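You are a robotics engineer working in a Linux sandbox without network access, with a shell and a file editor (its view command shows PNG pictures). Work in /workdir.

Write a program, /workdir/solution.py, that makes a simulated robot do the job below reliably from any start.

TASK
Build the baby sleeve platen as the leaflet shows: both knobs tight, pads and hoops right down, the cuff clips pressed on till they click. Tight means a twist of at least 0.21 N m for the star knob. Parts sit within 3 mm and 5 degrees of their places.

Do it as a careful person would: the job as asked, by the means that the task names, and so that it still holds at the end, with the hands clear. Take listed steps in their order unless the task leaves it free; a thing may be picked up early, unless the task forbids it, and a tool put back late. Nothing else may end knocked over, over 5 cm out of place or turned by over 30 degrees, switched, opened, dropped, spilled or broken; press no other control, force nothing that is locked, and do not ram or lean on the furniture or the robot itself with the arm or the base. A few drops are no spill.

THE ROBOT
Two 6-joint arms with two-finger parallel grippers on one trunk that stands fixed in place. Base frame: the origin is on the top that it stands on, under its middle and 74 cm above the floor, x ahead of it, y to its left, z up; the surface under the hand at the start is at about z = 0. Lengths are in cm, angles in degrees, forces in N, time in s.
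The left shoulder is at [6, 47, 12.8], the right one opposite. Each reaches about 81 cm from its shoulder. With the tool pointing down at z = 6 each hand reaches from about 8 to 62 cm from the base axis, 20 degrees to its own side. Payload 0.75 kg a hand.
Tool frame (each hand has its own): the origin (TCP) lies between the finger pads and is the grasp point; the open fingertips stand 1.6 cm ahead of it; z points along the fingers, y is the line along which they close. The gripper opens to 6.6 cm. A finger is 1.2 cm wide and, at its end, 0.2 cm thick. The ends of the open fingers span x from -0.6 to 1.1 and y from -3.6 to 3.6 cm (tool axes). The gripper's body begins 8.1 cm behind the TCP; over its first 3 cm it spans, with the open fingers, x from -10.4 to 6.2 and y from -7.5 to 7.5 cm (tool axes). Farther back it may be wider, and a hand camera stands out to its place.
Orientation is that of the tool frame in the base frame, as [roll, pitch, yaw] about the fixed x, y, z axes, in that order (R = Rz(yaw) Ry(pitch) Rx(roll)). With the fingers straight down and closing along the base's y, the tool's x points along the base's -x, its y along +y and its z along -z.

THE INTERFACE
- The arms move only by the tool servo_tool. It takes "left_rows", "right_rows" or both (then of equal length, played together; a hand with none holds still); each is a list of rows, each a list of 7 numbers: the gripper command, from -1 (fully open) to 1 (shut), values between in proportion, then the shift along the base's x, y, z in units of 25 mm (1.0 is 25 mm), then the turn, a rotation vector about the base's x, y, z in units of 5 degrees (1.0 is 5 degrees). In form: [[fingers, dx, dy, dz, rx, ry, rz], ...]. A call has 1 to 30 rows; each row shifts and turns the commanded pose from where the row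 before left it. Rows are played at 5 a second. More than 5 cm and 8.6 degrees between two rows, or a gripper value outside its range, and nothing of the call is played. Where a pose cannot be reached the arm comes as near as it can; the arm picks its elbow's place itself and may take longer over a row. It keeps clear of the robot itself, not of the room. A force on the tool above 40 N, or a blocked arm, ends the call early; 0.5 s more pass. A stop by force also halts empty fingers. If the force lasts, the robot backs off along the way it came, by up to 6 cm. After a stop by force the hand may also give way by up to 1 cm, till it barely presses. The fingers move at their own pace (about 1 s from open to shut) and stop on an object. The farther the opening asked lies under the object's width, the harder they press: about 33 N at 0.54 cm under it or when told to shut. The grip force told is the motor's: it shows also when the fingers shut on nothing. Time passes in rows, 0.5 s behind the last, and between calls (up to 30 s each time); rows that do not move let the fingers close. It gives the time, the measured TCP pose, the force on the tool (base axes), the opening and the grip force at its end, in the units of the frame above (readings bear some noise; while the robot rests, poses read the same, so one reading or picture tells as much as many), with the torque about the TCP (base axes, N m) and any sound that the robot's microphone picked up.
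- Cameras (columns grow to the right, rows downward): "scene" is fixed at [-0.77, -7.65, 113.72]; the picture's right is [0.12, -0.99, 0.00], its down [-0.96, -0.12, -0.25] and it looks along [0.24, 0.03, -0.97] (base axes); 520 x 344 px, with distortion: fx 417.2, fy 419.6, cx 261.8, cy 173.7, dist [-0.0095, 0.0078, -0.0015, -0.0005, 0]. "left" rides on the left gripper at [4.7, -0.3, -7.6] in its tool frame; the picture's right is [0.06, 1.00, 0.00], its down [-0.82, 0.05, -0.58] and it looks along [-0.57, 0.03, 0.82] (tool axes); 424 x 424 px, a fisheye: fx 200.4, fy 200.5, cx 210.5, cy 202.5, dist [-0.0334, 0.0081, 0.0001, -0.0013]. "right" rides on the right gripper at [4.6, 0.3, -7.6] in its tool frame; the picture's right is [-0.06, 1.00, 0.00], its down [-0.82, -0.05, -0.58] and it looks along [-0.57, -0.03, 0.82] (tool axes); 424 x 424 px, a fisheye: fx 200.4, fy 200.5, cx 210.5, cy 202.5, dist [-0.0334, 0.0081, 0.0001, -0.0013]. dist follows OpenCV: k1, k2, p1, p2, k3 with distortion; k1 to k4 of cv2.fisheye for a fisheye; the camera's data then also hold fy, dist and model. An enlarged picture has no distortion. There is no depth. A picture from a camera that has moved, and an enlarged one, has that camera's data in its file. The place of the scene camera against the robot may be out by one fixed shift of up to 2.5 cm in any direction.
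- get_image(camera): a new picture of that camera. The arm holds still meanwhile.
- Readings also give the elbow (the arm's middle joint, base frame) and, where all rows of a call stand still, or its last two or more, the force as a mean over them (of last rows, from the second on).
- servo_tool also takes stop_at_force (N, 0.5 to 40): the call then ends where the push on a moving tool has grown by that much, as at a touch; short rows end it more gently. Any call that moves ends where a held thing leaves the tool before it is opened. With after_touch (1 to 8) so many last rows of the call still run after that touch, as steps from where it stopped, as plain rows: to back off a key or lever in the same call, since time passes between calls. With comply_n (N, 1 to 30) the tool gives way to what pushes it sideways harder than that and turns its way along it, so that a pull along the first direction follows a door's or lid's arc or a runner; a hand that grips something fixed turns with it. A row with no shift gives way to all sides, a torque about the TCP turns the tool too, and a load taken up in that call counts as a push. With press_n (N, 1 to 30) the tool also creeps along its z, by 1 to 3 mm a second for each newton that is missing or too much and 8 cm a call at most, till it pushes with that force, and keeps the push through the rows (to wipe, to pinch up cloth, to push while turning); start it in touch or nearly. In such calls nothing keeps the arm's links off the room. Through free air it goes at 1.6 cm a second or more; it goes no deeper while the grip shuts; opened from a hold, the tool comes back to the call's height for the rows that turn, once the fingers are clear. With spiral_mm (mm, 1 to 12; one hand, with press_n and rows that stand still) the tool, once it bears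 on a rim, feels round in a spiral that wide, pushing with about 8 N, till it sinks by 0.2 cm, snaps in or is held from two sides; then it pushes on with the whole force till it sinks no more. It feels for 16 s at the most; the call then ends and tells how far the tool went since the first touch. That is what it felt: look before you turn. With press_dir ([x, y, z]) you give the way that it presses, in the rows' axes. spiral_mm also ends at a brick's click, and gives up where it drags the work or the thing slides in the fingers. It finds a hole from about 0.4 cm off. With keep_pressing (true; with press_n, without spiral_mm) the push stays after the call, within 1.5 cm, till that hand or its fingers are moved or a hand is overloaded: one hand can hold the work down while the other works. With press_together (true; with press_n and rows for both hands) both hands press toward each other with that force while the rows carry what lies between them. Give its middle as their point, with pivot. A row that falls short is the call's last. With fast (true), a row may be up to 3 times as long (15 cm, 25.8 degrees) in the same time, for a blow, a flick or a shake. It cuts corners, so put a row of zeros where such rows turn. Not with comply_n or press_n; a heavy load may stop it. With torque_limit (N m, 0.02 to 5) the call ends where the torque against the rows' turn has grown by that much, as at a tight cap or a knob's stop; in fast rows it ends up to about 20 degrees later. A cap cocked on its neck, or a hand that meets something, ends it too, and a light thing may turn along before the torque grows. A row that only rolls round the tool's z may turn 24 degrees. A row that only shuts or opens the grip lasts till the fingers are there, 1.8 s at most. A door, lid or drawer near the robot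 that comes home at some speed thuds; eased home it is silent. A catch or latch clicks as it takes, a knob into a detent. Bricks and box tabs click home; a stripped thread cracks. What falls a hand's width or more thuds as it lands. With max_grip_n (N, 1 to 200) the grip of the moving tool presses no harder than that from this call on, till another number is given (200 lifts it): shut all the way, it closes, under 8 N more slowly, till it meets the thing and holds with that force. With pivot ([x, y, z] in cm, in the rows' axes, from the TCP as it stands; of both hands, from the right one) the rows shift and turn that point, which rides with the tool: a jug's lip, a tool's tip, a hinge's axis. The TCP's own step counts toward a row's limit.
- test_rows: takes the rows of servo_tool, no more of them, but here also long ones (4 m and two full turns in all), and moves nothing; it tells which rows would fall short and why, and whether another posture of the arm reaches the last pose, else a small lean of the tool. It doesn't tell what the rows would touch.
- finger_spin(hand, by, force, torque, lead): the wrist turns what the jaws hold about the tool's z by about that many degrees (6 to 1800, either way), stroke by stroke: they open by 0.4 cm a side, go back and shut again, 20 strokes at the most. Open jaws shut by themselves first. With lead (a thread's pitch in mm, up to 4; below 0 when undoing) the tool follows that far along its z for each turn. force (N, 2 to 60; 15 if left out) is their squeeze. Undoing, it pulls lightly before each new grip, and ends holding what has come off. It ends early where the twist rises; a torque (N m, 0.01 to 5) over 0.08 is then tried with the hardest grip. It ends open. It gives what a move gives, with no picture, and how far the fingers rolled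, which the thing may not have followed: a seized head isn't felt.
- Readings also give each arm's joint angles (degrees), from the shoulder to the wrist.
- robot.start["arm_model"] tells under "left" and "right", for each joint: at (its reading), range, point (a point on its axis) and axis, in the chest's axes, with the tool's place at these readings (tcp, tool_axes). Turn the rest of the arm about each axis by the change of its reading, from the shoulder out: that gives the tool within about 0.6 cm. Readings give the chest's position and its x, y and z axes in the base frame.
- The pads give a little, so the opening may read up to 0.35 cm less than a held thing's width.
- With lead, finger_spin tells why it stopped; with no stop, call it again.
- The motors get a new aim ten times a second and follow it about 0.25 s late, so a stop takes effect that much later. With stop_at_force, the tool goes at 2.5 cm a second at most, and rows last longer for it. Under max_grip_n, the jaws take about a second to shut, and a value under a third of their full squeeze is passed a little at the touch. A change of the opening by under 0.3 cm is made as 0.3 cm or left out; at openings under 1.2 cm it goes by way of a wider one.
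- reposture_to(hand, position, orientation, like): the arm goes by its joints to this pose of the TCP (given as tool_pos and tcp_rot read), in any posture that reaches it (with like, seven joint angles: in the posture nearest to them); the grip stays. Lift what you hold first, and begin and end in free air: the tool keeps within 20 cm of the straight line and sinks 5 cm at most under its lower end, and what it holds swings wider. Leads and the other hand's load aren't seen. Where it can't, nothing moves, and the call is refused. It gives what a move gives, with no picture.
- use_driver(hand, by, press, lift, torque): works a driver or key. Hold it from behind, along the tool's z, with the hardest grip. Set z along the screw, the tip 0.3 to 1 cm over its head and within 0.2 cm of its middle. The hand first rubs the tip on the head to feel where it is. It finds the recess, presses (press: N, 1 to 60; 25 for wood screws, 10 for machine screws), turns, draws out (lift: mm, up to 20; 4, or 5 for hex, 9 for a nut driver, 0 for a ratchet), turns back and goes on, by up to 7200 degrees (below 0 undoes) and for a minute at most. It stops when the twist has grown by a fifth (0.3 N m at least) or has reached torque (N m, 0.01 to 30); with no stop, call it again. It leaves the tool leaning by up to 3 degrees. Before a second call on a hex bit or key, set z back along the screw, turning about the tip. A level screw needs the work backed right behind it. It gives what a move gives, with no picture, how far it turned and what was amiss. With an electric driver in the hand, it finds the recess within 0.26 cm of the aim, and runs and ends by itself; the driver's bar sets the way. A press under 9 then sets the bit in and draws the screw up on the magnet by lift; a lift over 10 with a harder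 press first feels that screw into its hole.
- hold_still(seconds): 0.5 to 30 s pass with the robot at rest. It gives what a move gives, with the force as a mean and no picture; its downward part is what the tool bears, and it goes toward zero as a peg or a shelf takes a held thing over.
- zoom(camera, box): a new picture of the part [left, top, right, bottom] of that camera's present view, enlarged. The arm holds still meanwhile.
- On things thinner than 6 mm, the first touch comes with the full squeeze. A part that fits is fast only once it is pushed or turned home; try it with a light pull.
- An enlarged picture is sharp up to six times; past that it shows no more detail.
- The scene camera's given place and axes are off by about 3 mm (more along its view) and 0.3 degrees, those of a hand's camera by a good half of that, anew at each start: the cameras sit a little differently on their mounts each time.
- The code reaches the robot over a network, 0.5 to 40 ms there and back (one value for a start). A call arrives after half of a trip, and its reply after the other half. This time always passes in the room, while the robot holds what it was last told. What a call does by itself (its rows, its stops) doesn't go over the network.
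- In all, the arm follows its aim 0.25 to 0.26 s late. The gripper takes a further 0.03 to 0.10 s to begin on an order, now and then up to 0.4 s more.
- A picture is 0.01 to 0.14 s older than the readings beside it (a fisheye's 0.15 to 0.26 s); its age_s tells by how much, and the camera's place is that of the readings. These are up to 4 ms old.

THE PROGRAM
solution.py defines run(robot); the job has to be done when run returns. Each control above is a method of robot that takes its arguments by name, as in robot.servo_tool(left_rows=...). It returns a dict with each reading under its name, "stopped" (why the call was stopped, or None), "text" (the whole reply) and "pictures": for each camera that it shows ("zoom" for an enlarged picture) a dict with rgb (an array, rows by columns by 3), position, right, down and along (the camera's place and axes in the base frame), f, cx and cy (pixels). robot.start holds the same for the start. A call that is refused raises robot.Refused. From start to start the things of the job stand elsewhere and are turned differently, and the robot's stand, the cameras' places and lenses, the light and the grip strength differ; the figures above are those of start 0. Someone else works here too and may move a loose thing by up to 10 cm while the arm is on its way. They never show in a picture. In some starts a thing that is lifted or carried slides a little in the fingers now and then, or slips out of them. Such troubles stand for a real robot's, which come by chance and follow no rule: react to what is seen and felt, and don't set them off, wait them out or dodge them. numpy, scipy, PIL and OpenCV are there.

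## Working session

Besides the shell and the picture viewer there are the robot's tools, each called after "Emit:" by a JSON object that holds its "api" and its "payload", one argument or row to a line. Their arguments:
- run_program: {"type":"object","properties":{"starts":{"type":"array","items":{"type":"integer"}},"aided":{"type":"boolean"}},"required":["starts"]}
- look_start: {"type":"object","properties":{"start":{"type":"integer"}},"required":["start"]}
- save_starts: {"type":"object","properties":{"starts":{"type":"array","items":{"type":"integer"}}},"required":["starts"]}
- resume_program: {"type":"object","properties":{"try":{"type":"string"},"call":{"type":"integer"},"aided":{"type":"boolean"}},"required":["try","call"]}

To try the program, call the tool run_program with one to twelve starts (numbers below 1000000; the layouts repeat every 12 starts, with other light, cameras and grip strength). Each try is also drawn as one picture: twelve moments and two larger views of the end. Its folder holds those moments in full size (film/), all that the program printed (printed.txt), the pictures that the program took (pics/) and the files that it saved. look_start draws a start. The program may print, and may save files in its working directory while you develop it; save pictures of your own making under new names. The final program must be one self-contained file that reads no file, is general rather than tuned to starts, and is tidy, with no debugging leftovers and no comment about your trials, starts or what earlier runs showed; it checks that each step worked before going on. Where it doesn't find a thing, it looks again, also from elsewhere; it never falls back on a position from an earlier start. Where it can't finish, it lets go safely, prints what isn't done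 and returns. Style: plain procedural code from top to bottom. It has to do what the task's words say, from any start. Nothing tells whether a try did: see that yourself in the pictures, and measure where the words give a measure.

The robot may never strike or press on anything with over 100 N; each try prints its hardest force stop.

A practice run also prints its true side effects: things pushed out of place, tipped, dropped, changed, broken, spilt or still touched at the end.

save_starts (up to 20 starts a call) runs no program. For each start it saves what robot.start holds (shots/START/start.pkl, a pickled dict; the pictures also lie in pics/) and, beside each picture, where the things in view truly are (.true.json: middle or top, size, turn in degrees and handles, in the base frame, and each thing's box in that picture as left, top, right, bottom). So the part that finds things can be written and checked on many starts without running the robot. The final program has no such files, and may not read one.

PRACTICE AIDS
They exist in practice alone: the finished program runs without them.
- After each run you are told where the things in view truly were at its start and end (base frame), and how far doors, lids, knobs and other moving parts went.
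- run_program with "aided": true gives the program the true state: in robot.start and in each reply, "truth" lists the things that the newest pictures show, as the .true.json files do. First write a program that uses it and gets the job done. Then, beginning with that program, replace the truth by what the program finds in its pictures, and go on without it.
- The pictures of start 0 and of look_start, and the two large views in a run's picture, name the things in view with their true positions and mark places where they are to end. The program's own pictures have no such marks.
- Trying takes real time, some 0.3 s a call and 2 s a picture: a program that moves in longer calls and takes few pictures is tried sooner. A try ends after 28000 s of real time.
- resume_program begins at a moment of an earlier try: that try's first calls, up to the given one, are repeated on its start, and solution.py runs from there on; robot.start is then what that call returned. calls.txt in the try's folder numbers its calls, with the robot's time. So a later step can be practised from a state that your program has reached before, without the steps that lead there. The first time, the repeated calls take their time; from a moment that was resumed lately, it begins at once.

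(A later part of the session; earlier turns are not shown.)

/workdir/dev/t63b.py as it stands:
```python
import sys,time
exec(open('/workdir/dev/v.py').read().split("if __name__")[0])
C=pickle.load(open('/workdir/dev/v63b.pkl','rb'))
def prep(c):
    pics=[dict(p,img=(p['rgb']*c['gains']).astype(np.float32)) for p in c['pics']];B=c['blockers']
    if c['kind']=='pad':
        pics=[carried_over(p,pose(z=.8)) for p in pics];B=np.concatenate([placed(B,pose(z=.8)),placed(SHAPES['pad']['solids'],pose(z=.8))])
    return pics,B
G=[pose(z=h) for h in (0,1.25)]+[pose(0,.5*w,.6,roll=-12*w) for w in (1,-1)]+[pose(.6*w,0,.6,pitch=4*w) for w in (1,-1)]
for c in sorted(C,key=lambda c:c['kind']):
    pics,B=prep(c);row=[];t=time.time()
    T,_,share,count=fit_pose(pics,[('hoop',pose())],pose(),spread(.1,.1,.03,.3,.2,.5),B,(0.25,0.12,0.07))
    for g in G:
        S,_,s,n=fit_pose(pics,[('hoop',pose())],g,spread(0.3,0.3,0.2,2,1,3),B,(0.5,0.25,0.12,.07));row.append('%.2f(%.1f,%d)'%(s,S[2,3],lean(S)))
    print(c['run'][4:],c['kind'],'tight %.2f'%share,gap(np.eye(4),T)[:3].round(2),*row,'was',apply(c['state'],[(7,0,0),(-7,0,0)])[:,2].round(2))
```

```bash
cd /workdir && time python3 dev/t63b.py 2>&1 | tail -40; grep -n "RULES = " -A22 src/*.py | head -60
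```

```text
start89 hoop tight 0.76 [0.04 0.02 0.02] 0.76(0.0,0) 0.48(1.1,3) 0.41(0.1,14) 0.34(0.2,10) 0.58(0.0,3) 0.48(0.3,4) was [0.02 0.02]
start89 hoop tight 0.75 [-0.02  0.02  0.01] 0.77(0.0,0) 0.40(1.1,4) 0.39(0.1,13) 0.32(0.4,10) 0.47(0.2,3) 0.62(0.1,1) was [-0.01  0.04]
start91 hoop tight 0.68 [-0.06  0.03  0.03] 0.68(0.0,0) 0.35(1.0,1) 0.57(0.2,15) 0.30(0.3,8) 0.47(0.3,3) 0.54(0.0,3) was [0.03 0.05]
start91 hoop tight 0.70 [-0.01 -0.05  0.04] 0.77(0.1,2) 0.45(0.9,1) 0.42(0.5,13) 0.54(0.3,17) 0.62(0.4,3) 0.65(0.2,5) was [0.31 0.19]
start92 hoop tight 0.76 [-0.03  0.03 -0.02] 0.76(-0.0,0) 0.46(0.5,2) 0.40(0.1,13) 0.33(0.3,12) 0.44(0.2,4) 0.48(0.2,3) was [-0.02 -0.03]
start92 hoop tight 0.78 [0.02 0.05 0.02] 0.78(0.0,0) 0.46(0.5,1) 0.37(0.2,14) 0.42(0.2,12) 0.79(0.0,0) 0.49(0.3,2) was [ 0.09 -0.08]
start94 hoop tight 0.75 [-0.01 -0.01 -0.02] 0.76(-0.0,0) 0.32(1.1,1) 0.37(0.3,11) 0.41(0.3,13) 0.52(0.1,4) 0.50(0.2,3) was [-0.03 -0.01]
start94 hoop tight 0.74 [0.05 0.03 0.06] 0.73(0.1,0) 0.41(0.6,2) 0.37(0.1,14) 0.39(0.1,15) 0.74(0.1,0) 0.55(0.2,3) was [ 0.12 -0.01]
start95 hoop tight 0.73 [-0.    0.01  0.  ] 0.71(0.0,1) 0.39(1.2,1) 0.55(0.3,15) 0.52(0.3,15) 0.55(0.1,1) 0.44(0.2,3) was [-0.01  0.01]
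start95 hoop tight 0.64 [ 0.03 -0.02  0.03] 0.62(0.1,3) 0.40(0.6,1) 0.42(0.2,16) 0.33(0.4,11) 0.45(0.5,3) 0.50(0.3,2) was [0.05 0.17]
start96 hoop tight 0.72 [ 0.02 -0.03 -0.01] 0.72(-0.0,0) 0.43(0.4,2) 0.34(0.0,15) 0.49(0.3,16) 0.53(-0.0,3) 0.70(0.0,0) was [-0.05  0.03]
start75 hoop tight 0.66 [-0.01  0.02 -0.02] 0.66(-0.0,0) 0.33(0.7,2) 0.42(0.1,14) 0.48(0.3,17) 0.43(0.3,2) 0.58(0.1,1) was [-0.04 -0.02]
start75 hoop tight 0.80 [-0.03  0.01  0.02] 0.81(0.0,0) 0.38(0.9,2) 0.56(0.4,18) 0.38(0.1,13) 0.55(0.1,2) 0.78(0.0,0) was [-0.03  0.04]
start76 hoop tight 0.75 [ 0.01 -0.01 -0.02] 0.75(-0.0,0) 0.50(1.1,0) 0.33(0.3,11) 0.35(0.2,12) 0.53(0.3,4) 0.46(0.4,3) was [-0.   -0.03]
start76 hoop tight 0.81 [0.   0.07 0.07] 0.81(0.1,0) 0.38(1.2,4) 0.51(0.3,16) 0.45(0.1,14) 0.79(0.1,0) 0.63(0.2,3) was [ 0.13 -0.05]
start77 hoop tight 0.73 [-0.02 -0.02  0.  ] 0.73(0.0,0) 0.43(1.1,4) 0.54(0.3,16) 0.57(0.2,16) 0.49(0.1,4) 0.52(0.1,2) was [ 0.03 -0.02]
start77 hoop tight 0.79 [ 0.01  0.01 -0.  ] 0.79(-0.0,0) 0.48(0.5,2) 0.41(0.1,15) 0.37(0.1,15) 0.42(0.3,2) 0.62(0.1,1) was [-0.01  0.  ]
start85 pad tight 0.22 [ 0.    0.02 -0.08] 0.52(-0.6,8) 0.29(1.4,6) 0.38(0.2,16) 0.38(0.3,12) 0.29(0.4,4) 0.31(0.5,4) was [ 0.01 -0.04]
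start85 pad tight 0.24 [ 0.01 -0.02 -0.03] 0.47(-0.8,1) 0.30(1.8,0) 0.40(-0.1,19) 0.35(0.0,17) 0.23(0.7,6) 0.27(0.6,6) was [-0.06 -0.02]
start88 pad tight 0.42 [-0.05 -0.06 -0.03] 0.54(-0.1,11) 0.33(0.8,10) 0.34(-0.1,11) 0.47(0.1,7) 0.44(0.3,7) 0.45(0.3,11) was [-0.04 -0.02]
start88 pad tight 0.28 [ 0.01  0.04 -0.09] 0.37(-0.7,5) 0.27(2.0,0) 0.34(0.1,14) 0.34(0.1,17) 0.33(0.3,7) 0.32(0.2,4) was [-0.06 -0.03]
start89 pad tight 0.33 [-0.04 -0.05 -0.03] 0.57(-0.6,8) 0.30(1.9,0) 0.47(-0.1,19) 0.41(0.0,13) 0.30(0.9,7) 0.33(0.3,6) was [-0.03 -0.03]
start89 pad tight 0.40 [-0.01 -0.01 -0.09] 0.54(-0.1,4) 0.39(0.5,15) 0.25(0.6,13) 0.37(0.0,0) 0.36(0.2,9) 0.43(0.3,11) was [ 0.01 -0.05]
start91 pad tight 0.29 [-0.03 -0.05 -0.08] 0.31(-0.6,3) 0.27(2.1,0) 0.35(0.1,16) 0.35(0.2,11) 0.22(0.6,3) 0.26(0.3,7) was [-0.05 -0.06]
start91 pad tight 0.26 [-0.01 -0.05 -0.04] 0.48(-0.8,5) 0.33(1.8,0) 0.51(-0.2,20) 0.41(-0.1,19) 0.20(0.9,5) 0.24(0.4,5) was [-0.03 -0.04]
start92 pad tight 0.38 [-0.06  0.04 -0.11] 0.50(-0.6,8) 0.32(2.0,0) 0.49(-0.1,19) 0.35(0.0,18) 0.33(1.0,2) 0.37(0.2,8) was [-0.05 -0.02]
start92 pad tight 0.29 [-0.04 -0.04 -0.05] 0.50(-0.7,1) 0.30(2.1,0) 0.37(0.1,16) 0.32(0.0,17) 0.30(1.1,6) 0.36(0.2,7) was [-0.06 -0.03]
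start94 pad tight 0.31 [ 0.03  0.03 -0.07] 0.44(-0.6,5) 0.34(2.0,0) 0.34(0.1,17) 0.38(0.0,16) 0.36(0.3,7) 0.27(0.7,3) was [-0.03 -0.04]
start94 pad tight 0.30 [-0.03  0.04 -0.05] 0.38(-0.6,3) 0.27(2.1,0) 0.34(0.2,11) 0.39(0.1,12) 0.39(0.3,7) 0.30(0.4,3) was [-0.03  0.01]
start95 pad tight 0.33 [-0.05 -0.01 -0.1 ] 0.42(-0.5,2) 0.30(1.9,2) 0.46(0.4,18) 0.39(0.1,17) 0.28(0.2,6) 0.30(0.7,3) was [ 0.4  -0.08]
start95 pad tight 0.32 [-0.02  0.02 -0.09] 0.51(-0.6,2) 0.33(1.3,2) 0.40(0.0,16) 0.31(0.1,16) 0.31(0.2,6) 0.30(0.2,6) was [-0.03  0.01]
start95 pad tight 0.37 [ 0.01  0.05 -0.09] 0.55(-0.6,1) 0.32(2.3,0) 0.34(0.2,14) 0.46(0.3,11) 0.36(0.2,3) 0.37(0.2,3) was [-0.   -0.04]
start96 pad tight 0.31 [-0.02 -0.04 -0.06] 0.49(-0.6,8) 0.26(2.0,0) 0.36(0.0,18) 0.44(-0.1,18) 0.23(0.3,3) 0.32(0.2,7) was [ 0.01 -0.02]
start96 pad tight 0.36 [-0.03 -0.02 -0.01] 0.40(0.0,4) 0.32(0.1,7) 0.37(-0.2,4) 0.24(0.4,12) 0.39(-0.0,4) 0.44(0.1,7) was [-0.03 -0.01]
start75 pad tight 0.31 [ 0.03 -0.06 -0.02] 0.53(-0.8,1) 0.32(1.8,0) 0.40(-0.1,19) 0.30(0.2,15) 0.24(0.3,5) 0.23(1.3,5) was [-0.04 -0.05]
start75 pad tight 0.34 [-0.    0.04 -0.07] 0.49(-0.7,2) 0.29(2.0,2) 0.38(0.2,13) 0.32(0.2,12) 0.31(0.2,5) 0.27(0.5,4) was [-0.03 -0.  ]
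start76 pad tight 0.36 [ 0.02  0.05 -0.12] 0.54(-0.4,9) 0.40(1.2,0) 0.32(0.2,15) 0.28(0.2,14) 0.39(0.7,5) 0.46(0.2,4) was [-0.02  0.  ]
start76 pad tight 0.28 [ 0.02  0.02 -0.12] 0.48(-0.6,1) 0.33(2.0,1) 0.36(0.1,15) 0.38(0.0,18) 0.29(0.6,2) 0.32(0.2,4) was [-0.05 -0.03]
start77 pad tight 0.21 [ 0.06  0.04 -0.08] 0.54(-0.7,0) 0.33(1.9,0) 0.53(-0.1,21) 0.41(-0.2,19) 0.34(0.3,6) 0.27(1.5,4) was [-0.02 -0.05]
start77 pad tight 0.54 [ 0.03 -0.02 -0.06] 0.54(0.1,7) 0.53(0.4,14) 0.27(0.7,9) 0.36(0.2,6) 0.53(0.1,7) 0.55(0.1,8) was [ 0.01 -0.03]
src/60_plan.py:162:RULES = dict(
src/60_plan.py-163-    riser=seat_rule([pose(STUD_X - 8, y, PLATE) for y in ROWS], 'base',
src/60_plan.py-164-                    STUD_TOP - PLATE, [(8, 0), (1.7, 0)], (4.5, 3.1, 0), lead=8),
src/60_plan.py-165-    bed=seat_rule([pose(BED_X, y, DECK) for y in ROWS], 'base',
src/60_plan.py-166-                  STUD_TOP - DECK, [(BED_HOLE, 0), (5.3, 0)], (1.5, 0), lead=BED_HOLE),
src/60_plan.py-167-    bar=seat_rule([pose(STUD_X, 0, DECK + BED, 90)], 'base',
src/60_plan.py-168-                  STUD_TOP - DECK - BED, [(ROW_Y, 0), (-ROW_Y, 0)], (1.2, 0)),
src/60_plan.py-169-    knob=seat_rule([pose(STUD_X, y, DECK + BED + BAR) for y in ROWS], 'base',
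src/60_plan.py-170-                   STUD_TOP - DECK - BED - BAR, [(0, 0)], (0.55,), 0.3),
src/60_plan.py-171-    pad=seat_rule([pose(BED_X + POCKET_X, y, DECK + FLOOR) for y in ROWS], 'bed',
src/60_plan.py-172-                  RIM - FLOOR, [(6, 0), (-6, 0)], (0.05,), 0.35),
src/60_plan.py-173-    hoop=seat_rule([pose(BED_X + POCKET_X, y, DECK + BED) for y in ROWS], 'bed',
src/60_plan.py-174-                   RIM - BED + 0.3, [(7, 0), (-7, 0)], (0,)),
src/60_plan.py-175-    clip=seat_rule([pose(BED_X + PEG_X, y, DECK + BED) for y in ROWS], 'bed',
src/60_plan.py-176-                   RIM - BED, [(0, 1.8), (0, -1.8)], (0.4,)))
src/60_plan.py-177-ORDER = list(RULES)
src/60_plan.py-178-OVER = 8.0              # height of the hand over its work when it travels
src/60_plan.py-179-
src/60_plan.py-180-
src/60_plan.py-181-def loose(kind):
src/60_plan.py-182-    return [part for part in resting() if part['kind'] == kind and part['seat'] is None]
src/60_plan.py-183-
src/60_plan.py-184-
real	0m33.559s
user	0m33.596s
sys	0m0.146s
```

```bash
cd /workdir; grep -n "class " -A2 src/00_head.py src/30_arm.py; grep -n "^def drive" -A48 src/30_arm.py; grep -h "^  find [a-z]* \[" runs/063_start*/printed.txt | awk '{n=NF; if ($(n-3)>0.62 && $(n-1)<0.6 && $n>0.6) print}' | grep -v leaflet | sort | uniq | head -50; grep -n -B12 -A6 "40 N\|force on the tool" runs/063_start87/printed.txt | cut -c1-200 | head -60
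```

```text
src/30_arm.py:16:class Trouble(Exception):
src/30_arm.py-17-    """A step did not work; the caller may look again and retry."""
src/30_arm.py-18-
--
src/30_arm.py:20:class Displaced(Trouble):
src/30_arm.py-21-    """The platen is not where it was."""
src/30_arm.py-22-
221:def drive(robot, hand, waypoints, stride=4.0, touch=np.inf, force=(0, 0, 0), wobble=0.0, **options):
222-    """Take the joints through the waypoints, with the play taken up in the way they go.
223-
224-    The fingertips push with the force at the end, and swing wobble cm to all sides on the way.
225-    While the upward force stays under touch, what is left between command and reading
226-    is friction and sag, and is noted so."""
227-    arm, start = arms[hand], joints(hand)
228-    aims = [arm['aim']]
229-    for a, b in zip([start, *waypoints], waypoints):
230-        lag = np.sign(b - a) * SLACK * (np.abs(b - a) > 0.05)
231-        aims.append(b + lag + bearing(hand, b, force))
232-    path = paced(hand, aims, stride)
233-    rows = np.arange(len(path))
234-    swing = np.degrees(wobble / arm['tool']) * np.sin(0.8 * rows) * ramp(rows[::-1], 0, 3)
235-    path[:, 3:5] += swing[:, None] * np.c_[np.cos(0.21 * rows), np.sin(0.21 * rows)]
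236-    stopped = play(robot, hand, path, **options)
237-    if push(hand) < touch and not stopped and not any(force):
238-        q = joints(hand)
239-        went = np.abs(q - start) > 0.12
240-        noted = q + np.where(went, lag, arm['aim'] - q).clip(-SLACK, SLACK)
241-        trust = np.where((SLACK > 0) | (np.abs(q - start).max() > 3), 1.0, 0.5)
242-        arm['aim'] = arm['aim'] + trust * (noted - arm['aim'])
243-    return stopped
244-
245-
246-def shift(robot, hand, T, stride=2.0, **options):
247-    """Take the tool to T in a straight line."""
248-    start = tool(hand)
249-    step = gap(start, T)
250-    n = int(max(size(step[:3]) / 2.5, size(step[3:]) / 15)) + 1
251-    path = solve(hand, np.array([moved(start, step * (k + 1) / n) for k in range(n)]))
252-    if leeway(hand, path).min() < -3:
253-        raise Trouble('out of reach')
254-    return drive(robot, hand, list(path), stride, **options)
255-
256-
257-def trimmed(hand, T, point):
258-    """Joints that put a point riding with the tool in its place, without the two stickiest joints moving."""
259-    q, used = solve(hand, T), [1, 3, 4, 5]
260-    q[[0, 2]] = joints(hand)[[0, 2]]
261-    for _ in range(2):
262-        poses = where(hand, q + np.vstack([np.zeros(6), 0.01 * np.eye(6)[used]]))[2]
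263-        miss = np.array([np.r_[apply(T, point) - apply(S, point), gap(S, T)[5]] for S in poses])
264-        q[used] += np.linalg.lstsq((miss[0] - miss[1:]).T / 0.01, miss[0], rcond=0.02)[0]
265-    return q
266-
267-
268-def steer(robot, hand, T, point=(0, 0, 0), within=0.07, **options):
269-    """Take the tool to T in free air; correct it till the point is within so many cm, or it meets something."""
```

```bash
cd /workdir && ls runs | tail -14; grep -h "find " runs/063_start90/printed.txt | tail -12 | cut -c1-160; tail -25 runs/063_start87/printed.txt | cut -c1-200
```

```text
061_start74
062_start84
063_start85
063_start86
063_start87
063_start88
063_start89
063_start90
063_start91
063_start92
063_start93
063_start94
063_start95
063_start96
```

```bash
cd /workdir && cat > dev/f5.py <<'E'
import glob,re
rows=[]
for f in glob.glob('/workdir/runs/06[0-3]_start*/printed.txt'):
    for l in open(f,errors='ignore'):
        m=re.match(r'\s*find (\w+) \[(.*?)\] (\S+) (\S+) (\S+) (\S+) (\S+) (\S+)',l)
        if m and m[1]!='platen':
            k=m[1];p=[float(v) for v in m[2].split()];share,n,cover,shown=map(float,m.groups()[4:])
            if share>(.5 if cover>.8 else .65) and n>20 and shown>.6 and k!='leaflet' and (cover<.62 or abs(p[1])>50): rows.append((k,f[14:25],p,share,n,cover,shown))
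for r in sorted(rows): print(*r)
E
python3 dev/f5.py | head -70
```

```text
(no output)
```

```bash
cd /workdir && ls -la runs/063_start90 runs/063_start87 | head -30; head -c 600 runs/063_start90/printed.txt; cat dev/hook.py | head -50; cat dev/e14.py
```

```text
runs/063_start87:
total 1772
drwxr-xr-x   4 agent agent    4096 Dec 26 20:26 .
drwxr-xr-x 120 agent agent    4096 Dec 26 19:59 ..
-rw-r--r--   1 agent agent   36232 Jan  1  1970 calls.txt
drwxr-xr-x   2 agent agent    4096 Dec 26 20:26 film
-rw-r--r--   1 agent agent 1484335 Jan  1  1970 film.png
-rw-r--r--   1 agent agent   91133 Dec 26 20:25 out.txt
drwxr-xr-x   2 agent agent   36864 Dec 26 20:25 pics
-rw-r--r--   1 agent agent       0 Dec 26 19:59 printed.txt
-rw-r--r--   1 agent agent  136559 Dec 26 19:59 solution.py

runs/063_start90:
total 99020
drwxr-xr-x   4 agent agent     4096 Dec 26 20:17 .
drwxr-xr-x 120 agent agent     4096 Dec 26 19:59 ..
-rw-r--r--   1 agent agent    16437 Jan  1  1970 calls.txt
drwxr-xr-x   2 agent agent     4096 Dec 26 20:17 film
-rw-r--r--   1 agent agent  1453970 Jan  1  1970 film.png
-rw-r--r--   1 agent agent 99661918 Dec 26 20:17 log.pkl
-rw-r--r--   1 agent agent    59497 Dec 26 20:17 out.txt
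drwxr-xr-x   2 agent agent    32768 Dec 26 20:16 pics
-rw-r--r--   1 agent agent      164 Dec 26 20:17 printed.txt
-rw-r--r--   1 agent agent   136559 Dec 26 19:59 solution.py
next riser [('bed', 0), ('bed', 0), ('hoop', 0), ('hoop', 0), ('riser', 0), ('bar', 0), ('pad', 0), ('pad', 0), ('knob', 0), ('knob', 0), ('clip', 0), ('clip', 0)]


# ---- dev hooks
import pickle, time
np.set_printoptions(suppress=True, precision=2, linewidth=200)
LOG = []
SAVE_PICS = True


def draw_fit(p, fits, blockers=(), sc=1.5, reach=.1):
    im = cv2.resize(p['rgb'][:, :, ::-1], None, fx=sc, fy=sc, interpolation=cv2.INTER_CUBIC)
    solids = np.concatenate([p['robot'], np.reshape(blockers, (-1, 6, 4))] + [placed(SHAPES[k]['solids'], T @ S, -.03) for shapes, T in fits for k, S in shapes])
    for shapes, T in fits:
        for k, S in shapes:
            i, pt, uv, n = seen_edges(p, SHAPES[k], T @ S, solids)
            i, f, n, s, ok = match_edges(p, SHAPES[k], T @ S, solids, reach)
            good = ok & (np.linalg.norm(f - uv, axis=1) < np.hypot(.8, .035 * s))
            for u, g in zip(uv, good):
                cv2.circle(im, (int(((u[0] + .5) * sc - .5) * 16), int(((u[1] + .5) * sc - .5) * 16)), 12, (0, 255, 255) if g else (255, 0, 255), -1, cv2.LINE_AA, 4)
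    return im


def record(what, hand, pics, fits, blockers=(), **kw):
    n = len(LOG)
    LOG.append(dict(what=what, hand=hand, fits=fits, blockers=blockers, t=now['t'], truth=now.get('truth'), **kw,
                    pics=[{k: v for k, v in p.items() if k != 'img'} for p in pics] if SAVE_PICS else None))
    print('    [rec %d t=%.0f cpu=%.0f]' % (n, now['t'], time.process_time()))


def save():
    pickle.dump(dict(marks=MARKS, log=LOG, gains=gains, arms=arms, belief=belief, parts=parts), open('log.pkl', 'wb'))


import copy, base64, zlib
CALLS = [0]
MARKS = []
STOP_AFTER, STOP_AT = 9999, None


class Stop(Exception):
    pass


class Counted:
    def __init__(self, robot):
        self.robot, self.start, self.Refused = robot, robot.start, robot.Refused

    def __getattr__(self, name):
        def call(**kw):
            CALLS[0] += 1
job = run


def run(robot):
    import sys
    global set_up
    robot = Counted(robot)
    out, sys.stdout = sys.stdout, open('out.txt', 'w', buffering=1)
    if 'STATE' in globals():
        set_up = restore
    try:
        job(robot)
    except Stop:
        pass
    finally:
        save()
        sys.stdout = out
        print('next', next_kind(), [(p['kind'], p['tries']) for p in parts if p['kind'] in RULES and not (p['home'] and p['tries'] == 1)])
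```

```bash
cd /workdir && sed -i 's/printed.txt/out.txt/' dev/f5.py && python3 dev/f5.py | cut -c1-100 | head -60; grep -n -B8 -A8 "40 N\|force on the tool\|Trying" runs/063_start87/out.txt | tail -50 | cut -c1-170
```

```text
bed 060_start75 [23.8, 35.0, 0.8] 0.69 247.0 0.61 0.7
bed 063_start88 [1.5, 21.9, 0.4] 0.92 928.0 0.6 1.0
clip 060_start77 [24.2, 51.3, 0.7] 0.81 111.0 0.83 1.0
clip 060_start79 [45.8, 50.6, 0.8] 0.97 122.0 0.84 1.0
clip 063_start85 [19.7, 51.5, 0.8] 0.72 28.0 0.59 0.65
clip 063_start89 [24.7, 50.7, 0.8] 0.83 110.0 0.85 0.95
clip 063_start91 [45.8, 53.3, 0.8] 0.96 147.0 0.89 1.0
clip 063_start94 [37.5, -53.8, 0.7] 0.84 264.0 0.92 1.0
hoop 060_start74 [48.6, 12.9, 0.8] 0.67 399.0 0.39 1.0
hoop 060_start77 [43.4, -25.1, 0.9] 0.67 406.0 0.42 1.0
hoop 060_start78 [39.4, -34.3, 0.9] 0.99 741.0 0.61 1.0
hoop 060_start83 [42.3, 31.8, 1.0] 0.99 485.0 0.43 0.88
hoop 060_start83 [42.3, 31.8, 1.0] 0.99 485.0 0.43 1.0
hoop 063_start85 [40.0, 32.8, 0.9] 0.66 418.0 0.43 1.0
hoop 063_start89 [43.8, -25.3, 0.7] 0.67 421.0 0.39 1.0
hoop 063_start90 [39.3, -34.4, 1.0] 1.0 844.0 0.59 1.0
hoop 063_start92 [39.9, 35.4, 0.9] 1.0 797.0 0.53 1.0
hoop 063_start94 [43.8, -36.2, 0.9] 0.99 665.0 0.59 1.0
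hoop 063_start94 [48.9, 29.8, 0.7] 1.0 688.0 0.58 1.0
knob 060_start74 [42.3, -56.0, 1.1] 0.77 132.0 0.85 1.0
knob 063_start86 [41.6, -54.7, 1.1] 0.74 203.0 0.87 1.0
knob 063_start91 [33.0, 51.2, 1.1] 0.87 164.0 0.89 1.0
pad 060_start83 [31.9, 3.6, 0.5] 0.88 259.0 0.53 1.0
pad 060_start83 [37.9, -5.5, 0.5] 0.91 254.0 0.49 1.0
pad 061_start74 [36.0, 17.9, 0.4] 0.66 181.0 0.61 1.0
pad 063_start95 [38.9, -6.4, 0.4] 0.86 337.0 0.59 1.0
riser 060_start83 [45.3, -13.9, 1.6] 0.95 226.0 0.5 1.0
riser 060_start83 [46.2, -17.4, 1.5] 0.67 157.0 0.48 0.96
riser 063_start90 [34.2, 57.5, 1.5] 0.66 57.0 0.39 0.94
riser 063_start90 [34.2, 57.6, 1.5] 0.7 65.0 0.4 0.94
riser 063_start90 [39.0, -68.4, 1.6] 0.67 86.0 0.39 0.9
riser 063_start90 [42.8, -68.4, 1.6] 0.77 79.0 0.41 0.73
riser 063_start93 [16.8, -29.0, 1.4] 0.71 135.0 0.53 0.8
riser 063_start96 [1.9, -24.7, 1.3] 1.0 299.0 0.49 1.0
--
692-    entered [ 0.01 -0.08  0.05] [-0.5, 1.3, -2.8]
693-    lower [-0.08  0.03  0.15  0.23  0.18  0.06] [0.3, -0.4, -4.0] None
694-    lower [-0.    0.13  0.02  0.34  0.06 -0.09] [-1.1, 1.5, -2.4] None
695-  load bed [ 0.1  -0.    0.02 -0.01 -4.63 -0.25] 0.87 546 SLIPPED
696-    [rec 194 t=910 cpu=71]
697-    [rec 195 t=910 cpu=71]
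698-  support 1 [-0.05 -0.01  0.09  0.08  0.33  0.04] 0.67 16 [0.05 0.06 0.05 0.18 0.23 0.2 ]
699-  state [[0.07, -0.04, 2.46], [0.09, -0.05, 1.96]] [ 0.6 -4.5  0. ]
700:Trying again: the bed won't go onto its seat
701-  MARK 11 bed call 602
702-  travel left [-59.  -7. 123.  -1.  61. 152.] ways 2 room -2.4 -2.7
703-  orient platen [-0.06 -0.16  0.04  0.33 -0.14 -0.41] 0.99 162 sd [0.07 0.05 0.12 0.57 0.35 0.26] []
704-    [rec 196 t=922 cpu=72]
705-    surprise 1.5
706-  orient loose [ 0.45 -0.44  0.15 -1.04 -1.26  0.89] 0.73 144 sd [0.11 0.15 0.23 0.39 0.95 0.3 ] []
707-    [rec 197 t=922 cpu=72]
708-    surprise 24.3
709-  load bed [-0.36  0.02  0.05  0.45 13.1  -0.72] 0.75 502 SLIPPED
710-    [rec 198 t=922 cpu=73]
711-   REMARK left [-59.   0. 130.  -1.  48. 153.] [-1.1 -7.4 -9.5  1.2 18.  -0.9] stopped in row 6 (left hand): the held thing left the tool; the commanded pose is now t
712:Trying again: stopped in row 6 (left hand): the held thing left the tool; the commanded pose is now the measured one
713-  MARK 12 bed call 611
714-  travel left [  0.  -5.  75.   0. 110.   0.] ways 1 room 7.2 2.5
715-  travel right [-15. -20. 100.   0. 100.   0.] ways 1 room 7.4 2.5
716-  find bed [21.  24.6 -0. ] 1 148 0.87 813 0.95 1.0
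717-  find bed [26.1 21.4  0.5] 1 -32 0.49 452 0.72 1.0
718-  find bed [15.  27.7  0.8] 0 151 0.33 308 0.65 1.0
719-    [rec 199 t=939 cpu=75]
720-  plan bed [50.  50.   4.1  4.8]
--
1620-    steered [ 0.07 -0.13 -0.08] [-0.1  0.3  0.3] 
1621-  load hoop [ 0.01 -0.01  0.01 -0.09 -0.17 -0.02] 1.0 513 
1622-    [rec 458 t=2309 cpu=115]
1623-    [rec 459 t=2309 cpu=115]
1624-  support 1 [ 0.04  0.    0.04 -0.08  0.05 -0.05] 0.77 228 [0.02 0.01 0.01 0.17 0.12 0.03]
1625-    steered [-0.06  0.11  0.02] [ 0.4 -0.  -0.4] 
1626-   REMARK left [-69.  19.  94. -13.  75. -56.] [-0.5 -0.5 -0.6 -1.1 -2.4  0.2] stopped in row 10 (left hand): the held thing left the tool; the commanded pose is now
1627-    entered [ 0.15  1.58 -0.23] [-1.7, 20.2, 9.5]
1628:   REMARK left [-68.  18.  96. -14.  74. -56.] [-0.4  0.6 -1.2  0.3  0.9 -0.7] stopped in row 30 (left hand): the force on the tool passed its limit at 42 N (the rea
1629:    lower [ 0.24  1.66  1.14  3.35  0.56 -0.38] [-1.3, 3.1, 0.4] stopped in row 30 (left hand): the force on the tool passed its limit at 42 N (the readings are from
1630:Trying again: the hoop slipped out of the fingers
1631-  MARK 37 hoop call 1585
1632-  travel left [ 15. -20. 100.   0. 100.   0.] ways 1 room 1.1 0.8
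1633-  travel right [-15. -20. 100.   0. 100.   0.] ways 1 room 7.4 2.5
1634-  find hoop [-5.9  6.8  0.6] 0 90 0.25 130 0.08 0.76
1635-  find hoop [-5.9 11.1  0.7] 0 90 0.2 128 0.08 0.94
1636-  find hoop [-5.8 26.6  0.6] 0 90 0.21 119 0.08 1.0
1637-    [rec 460 t=2365 cpu=117]
1638-  travel left [-60. -20. 100.   0. 100.   0.] ways 1 room 2.0 0.7
```

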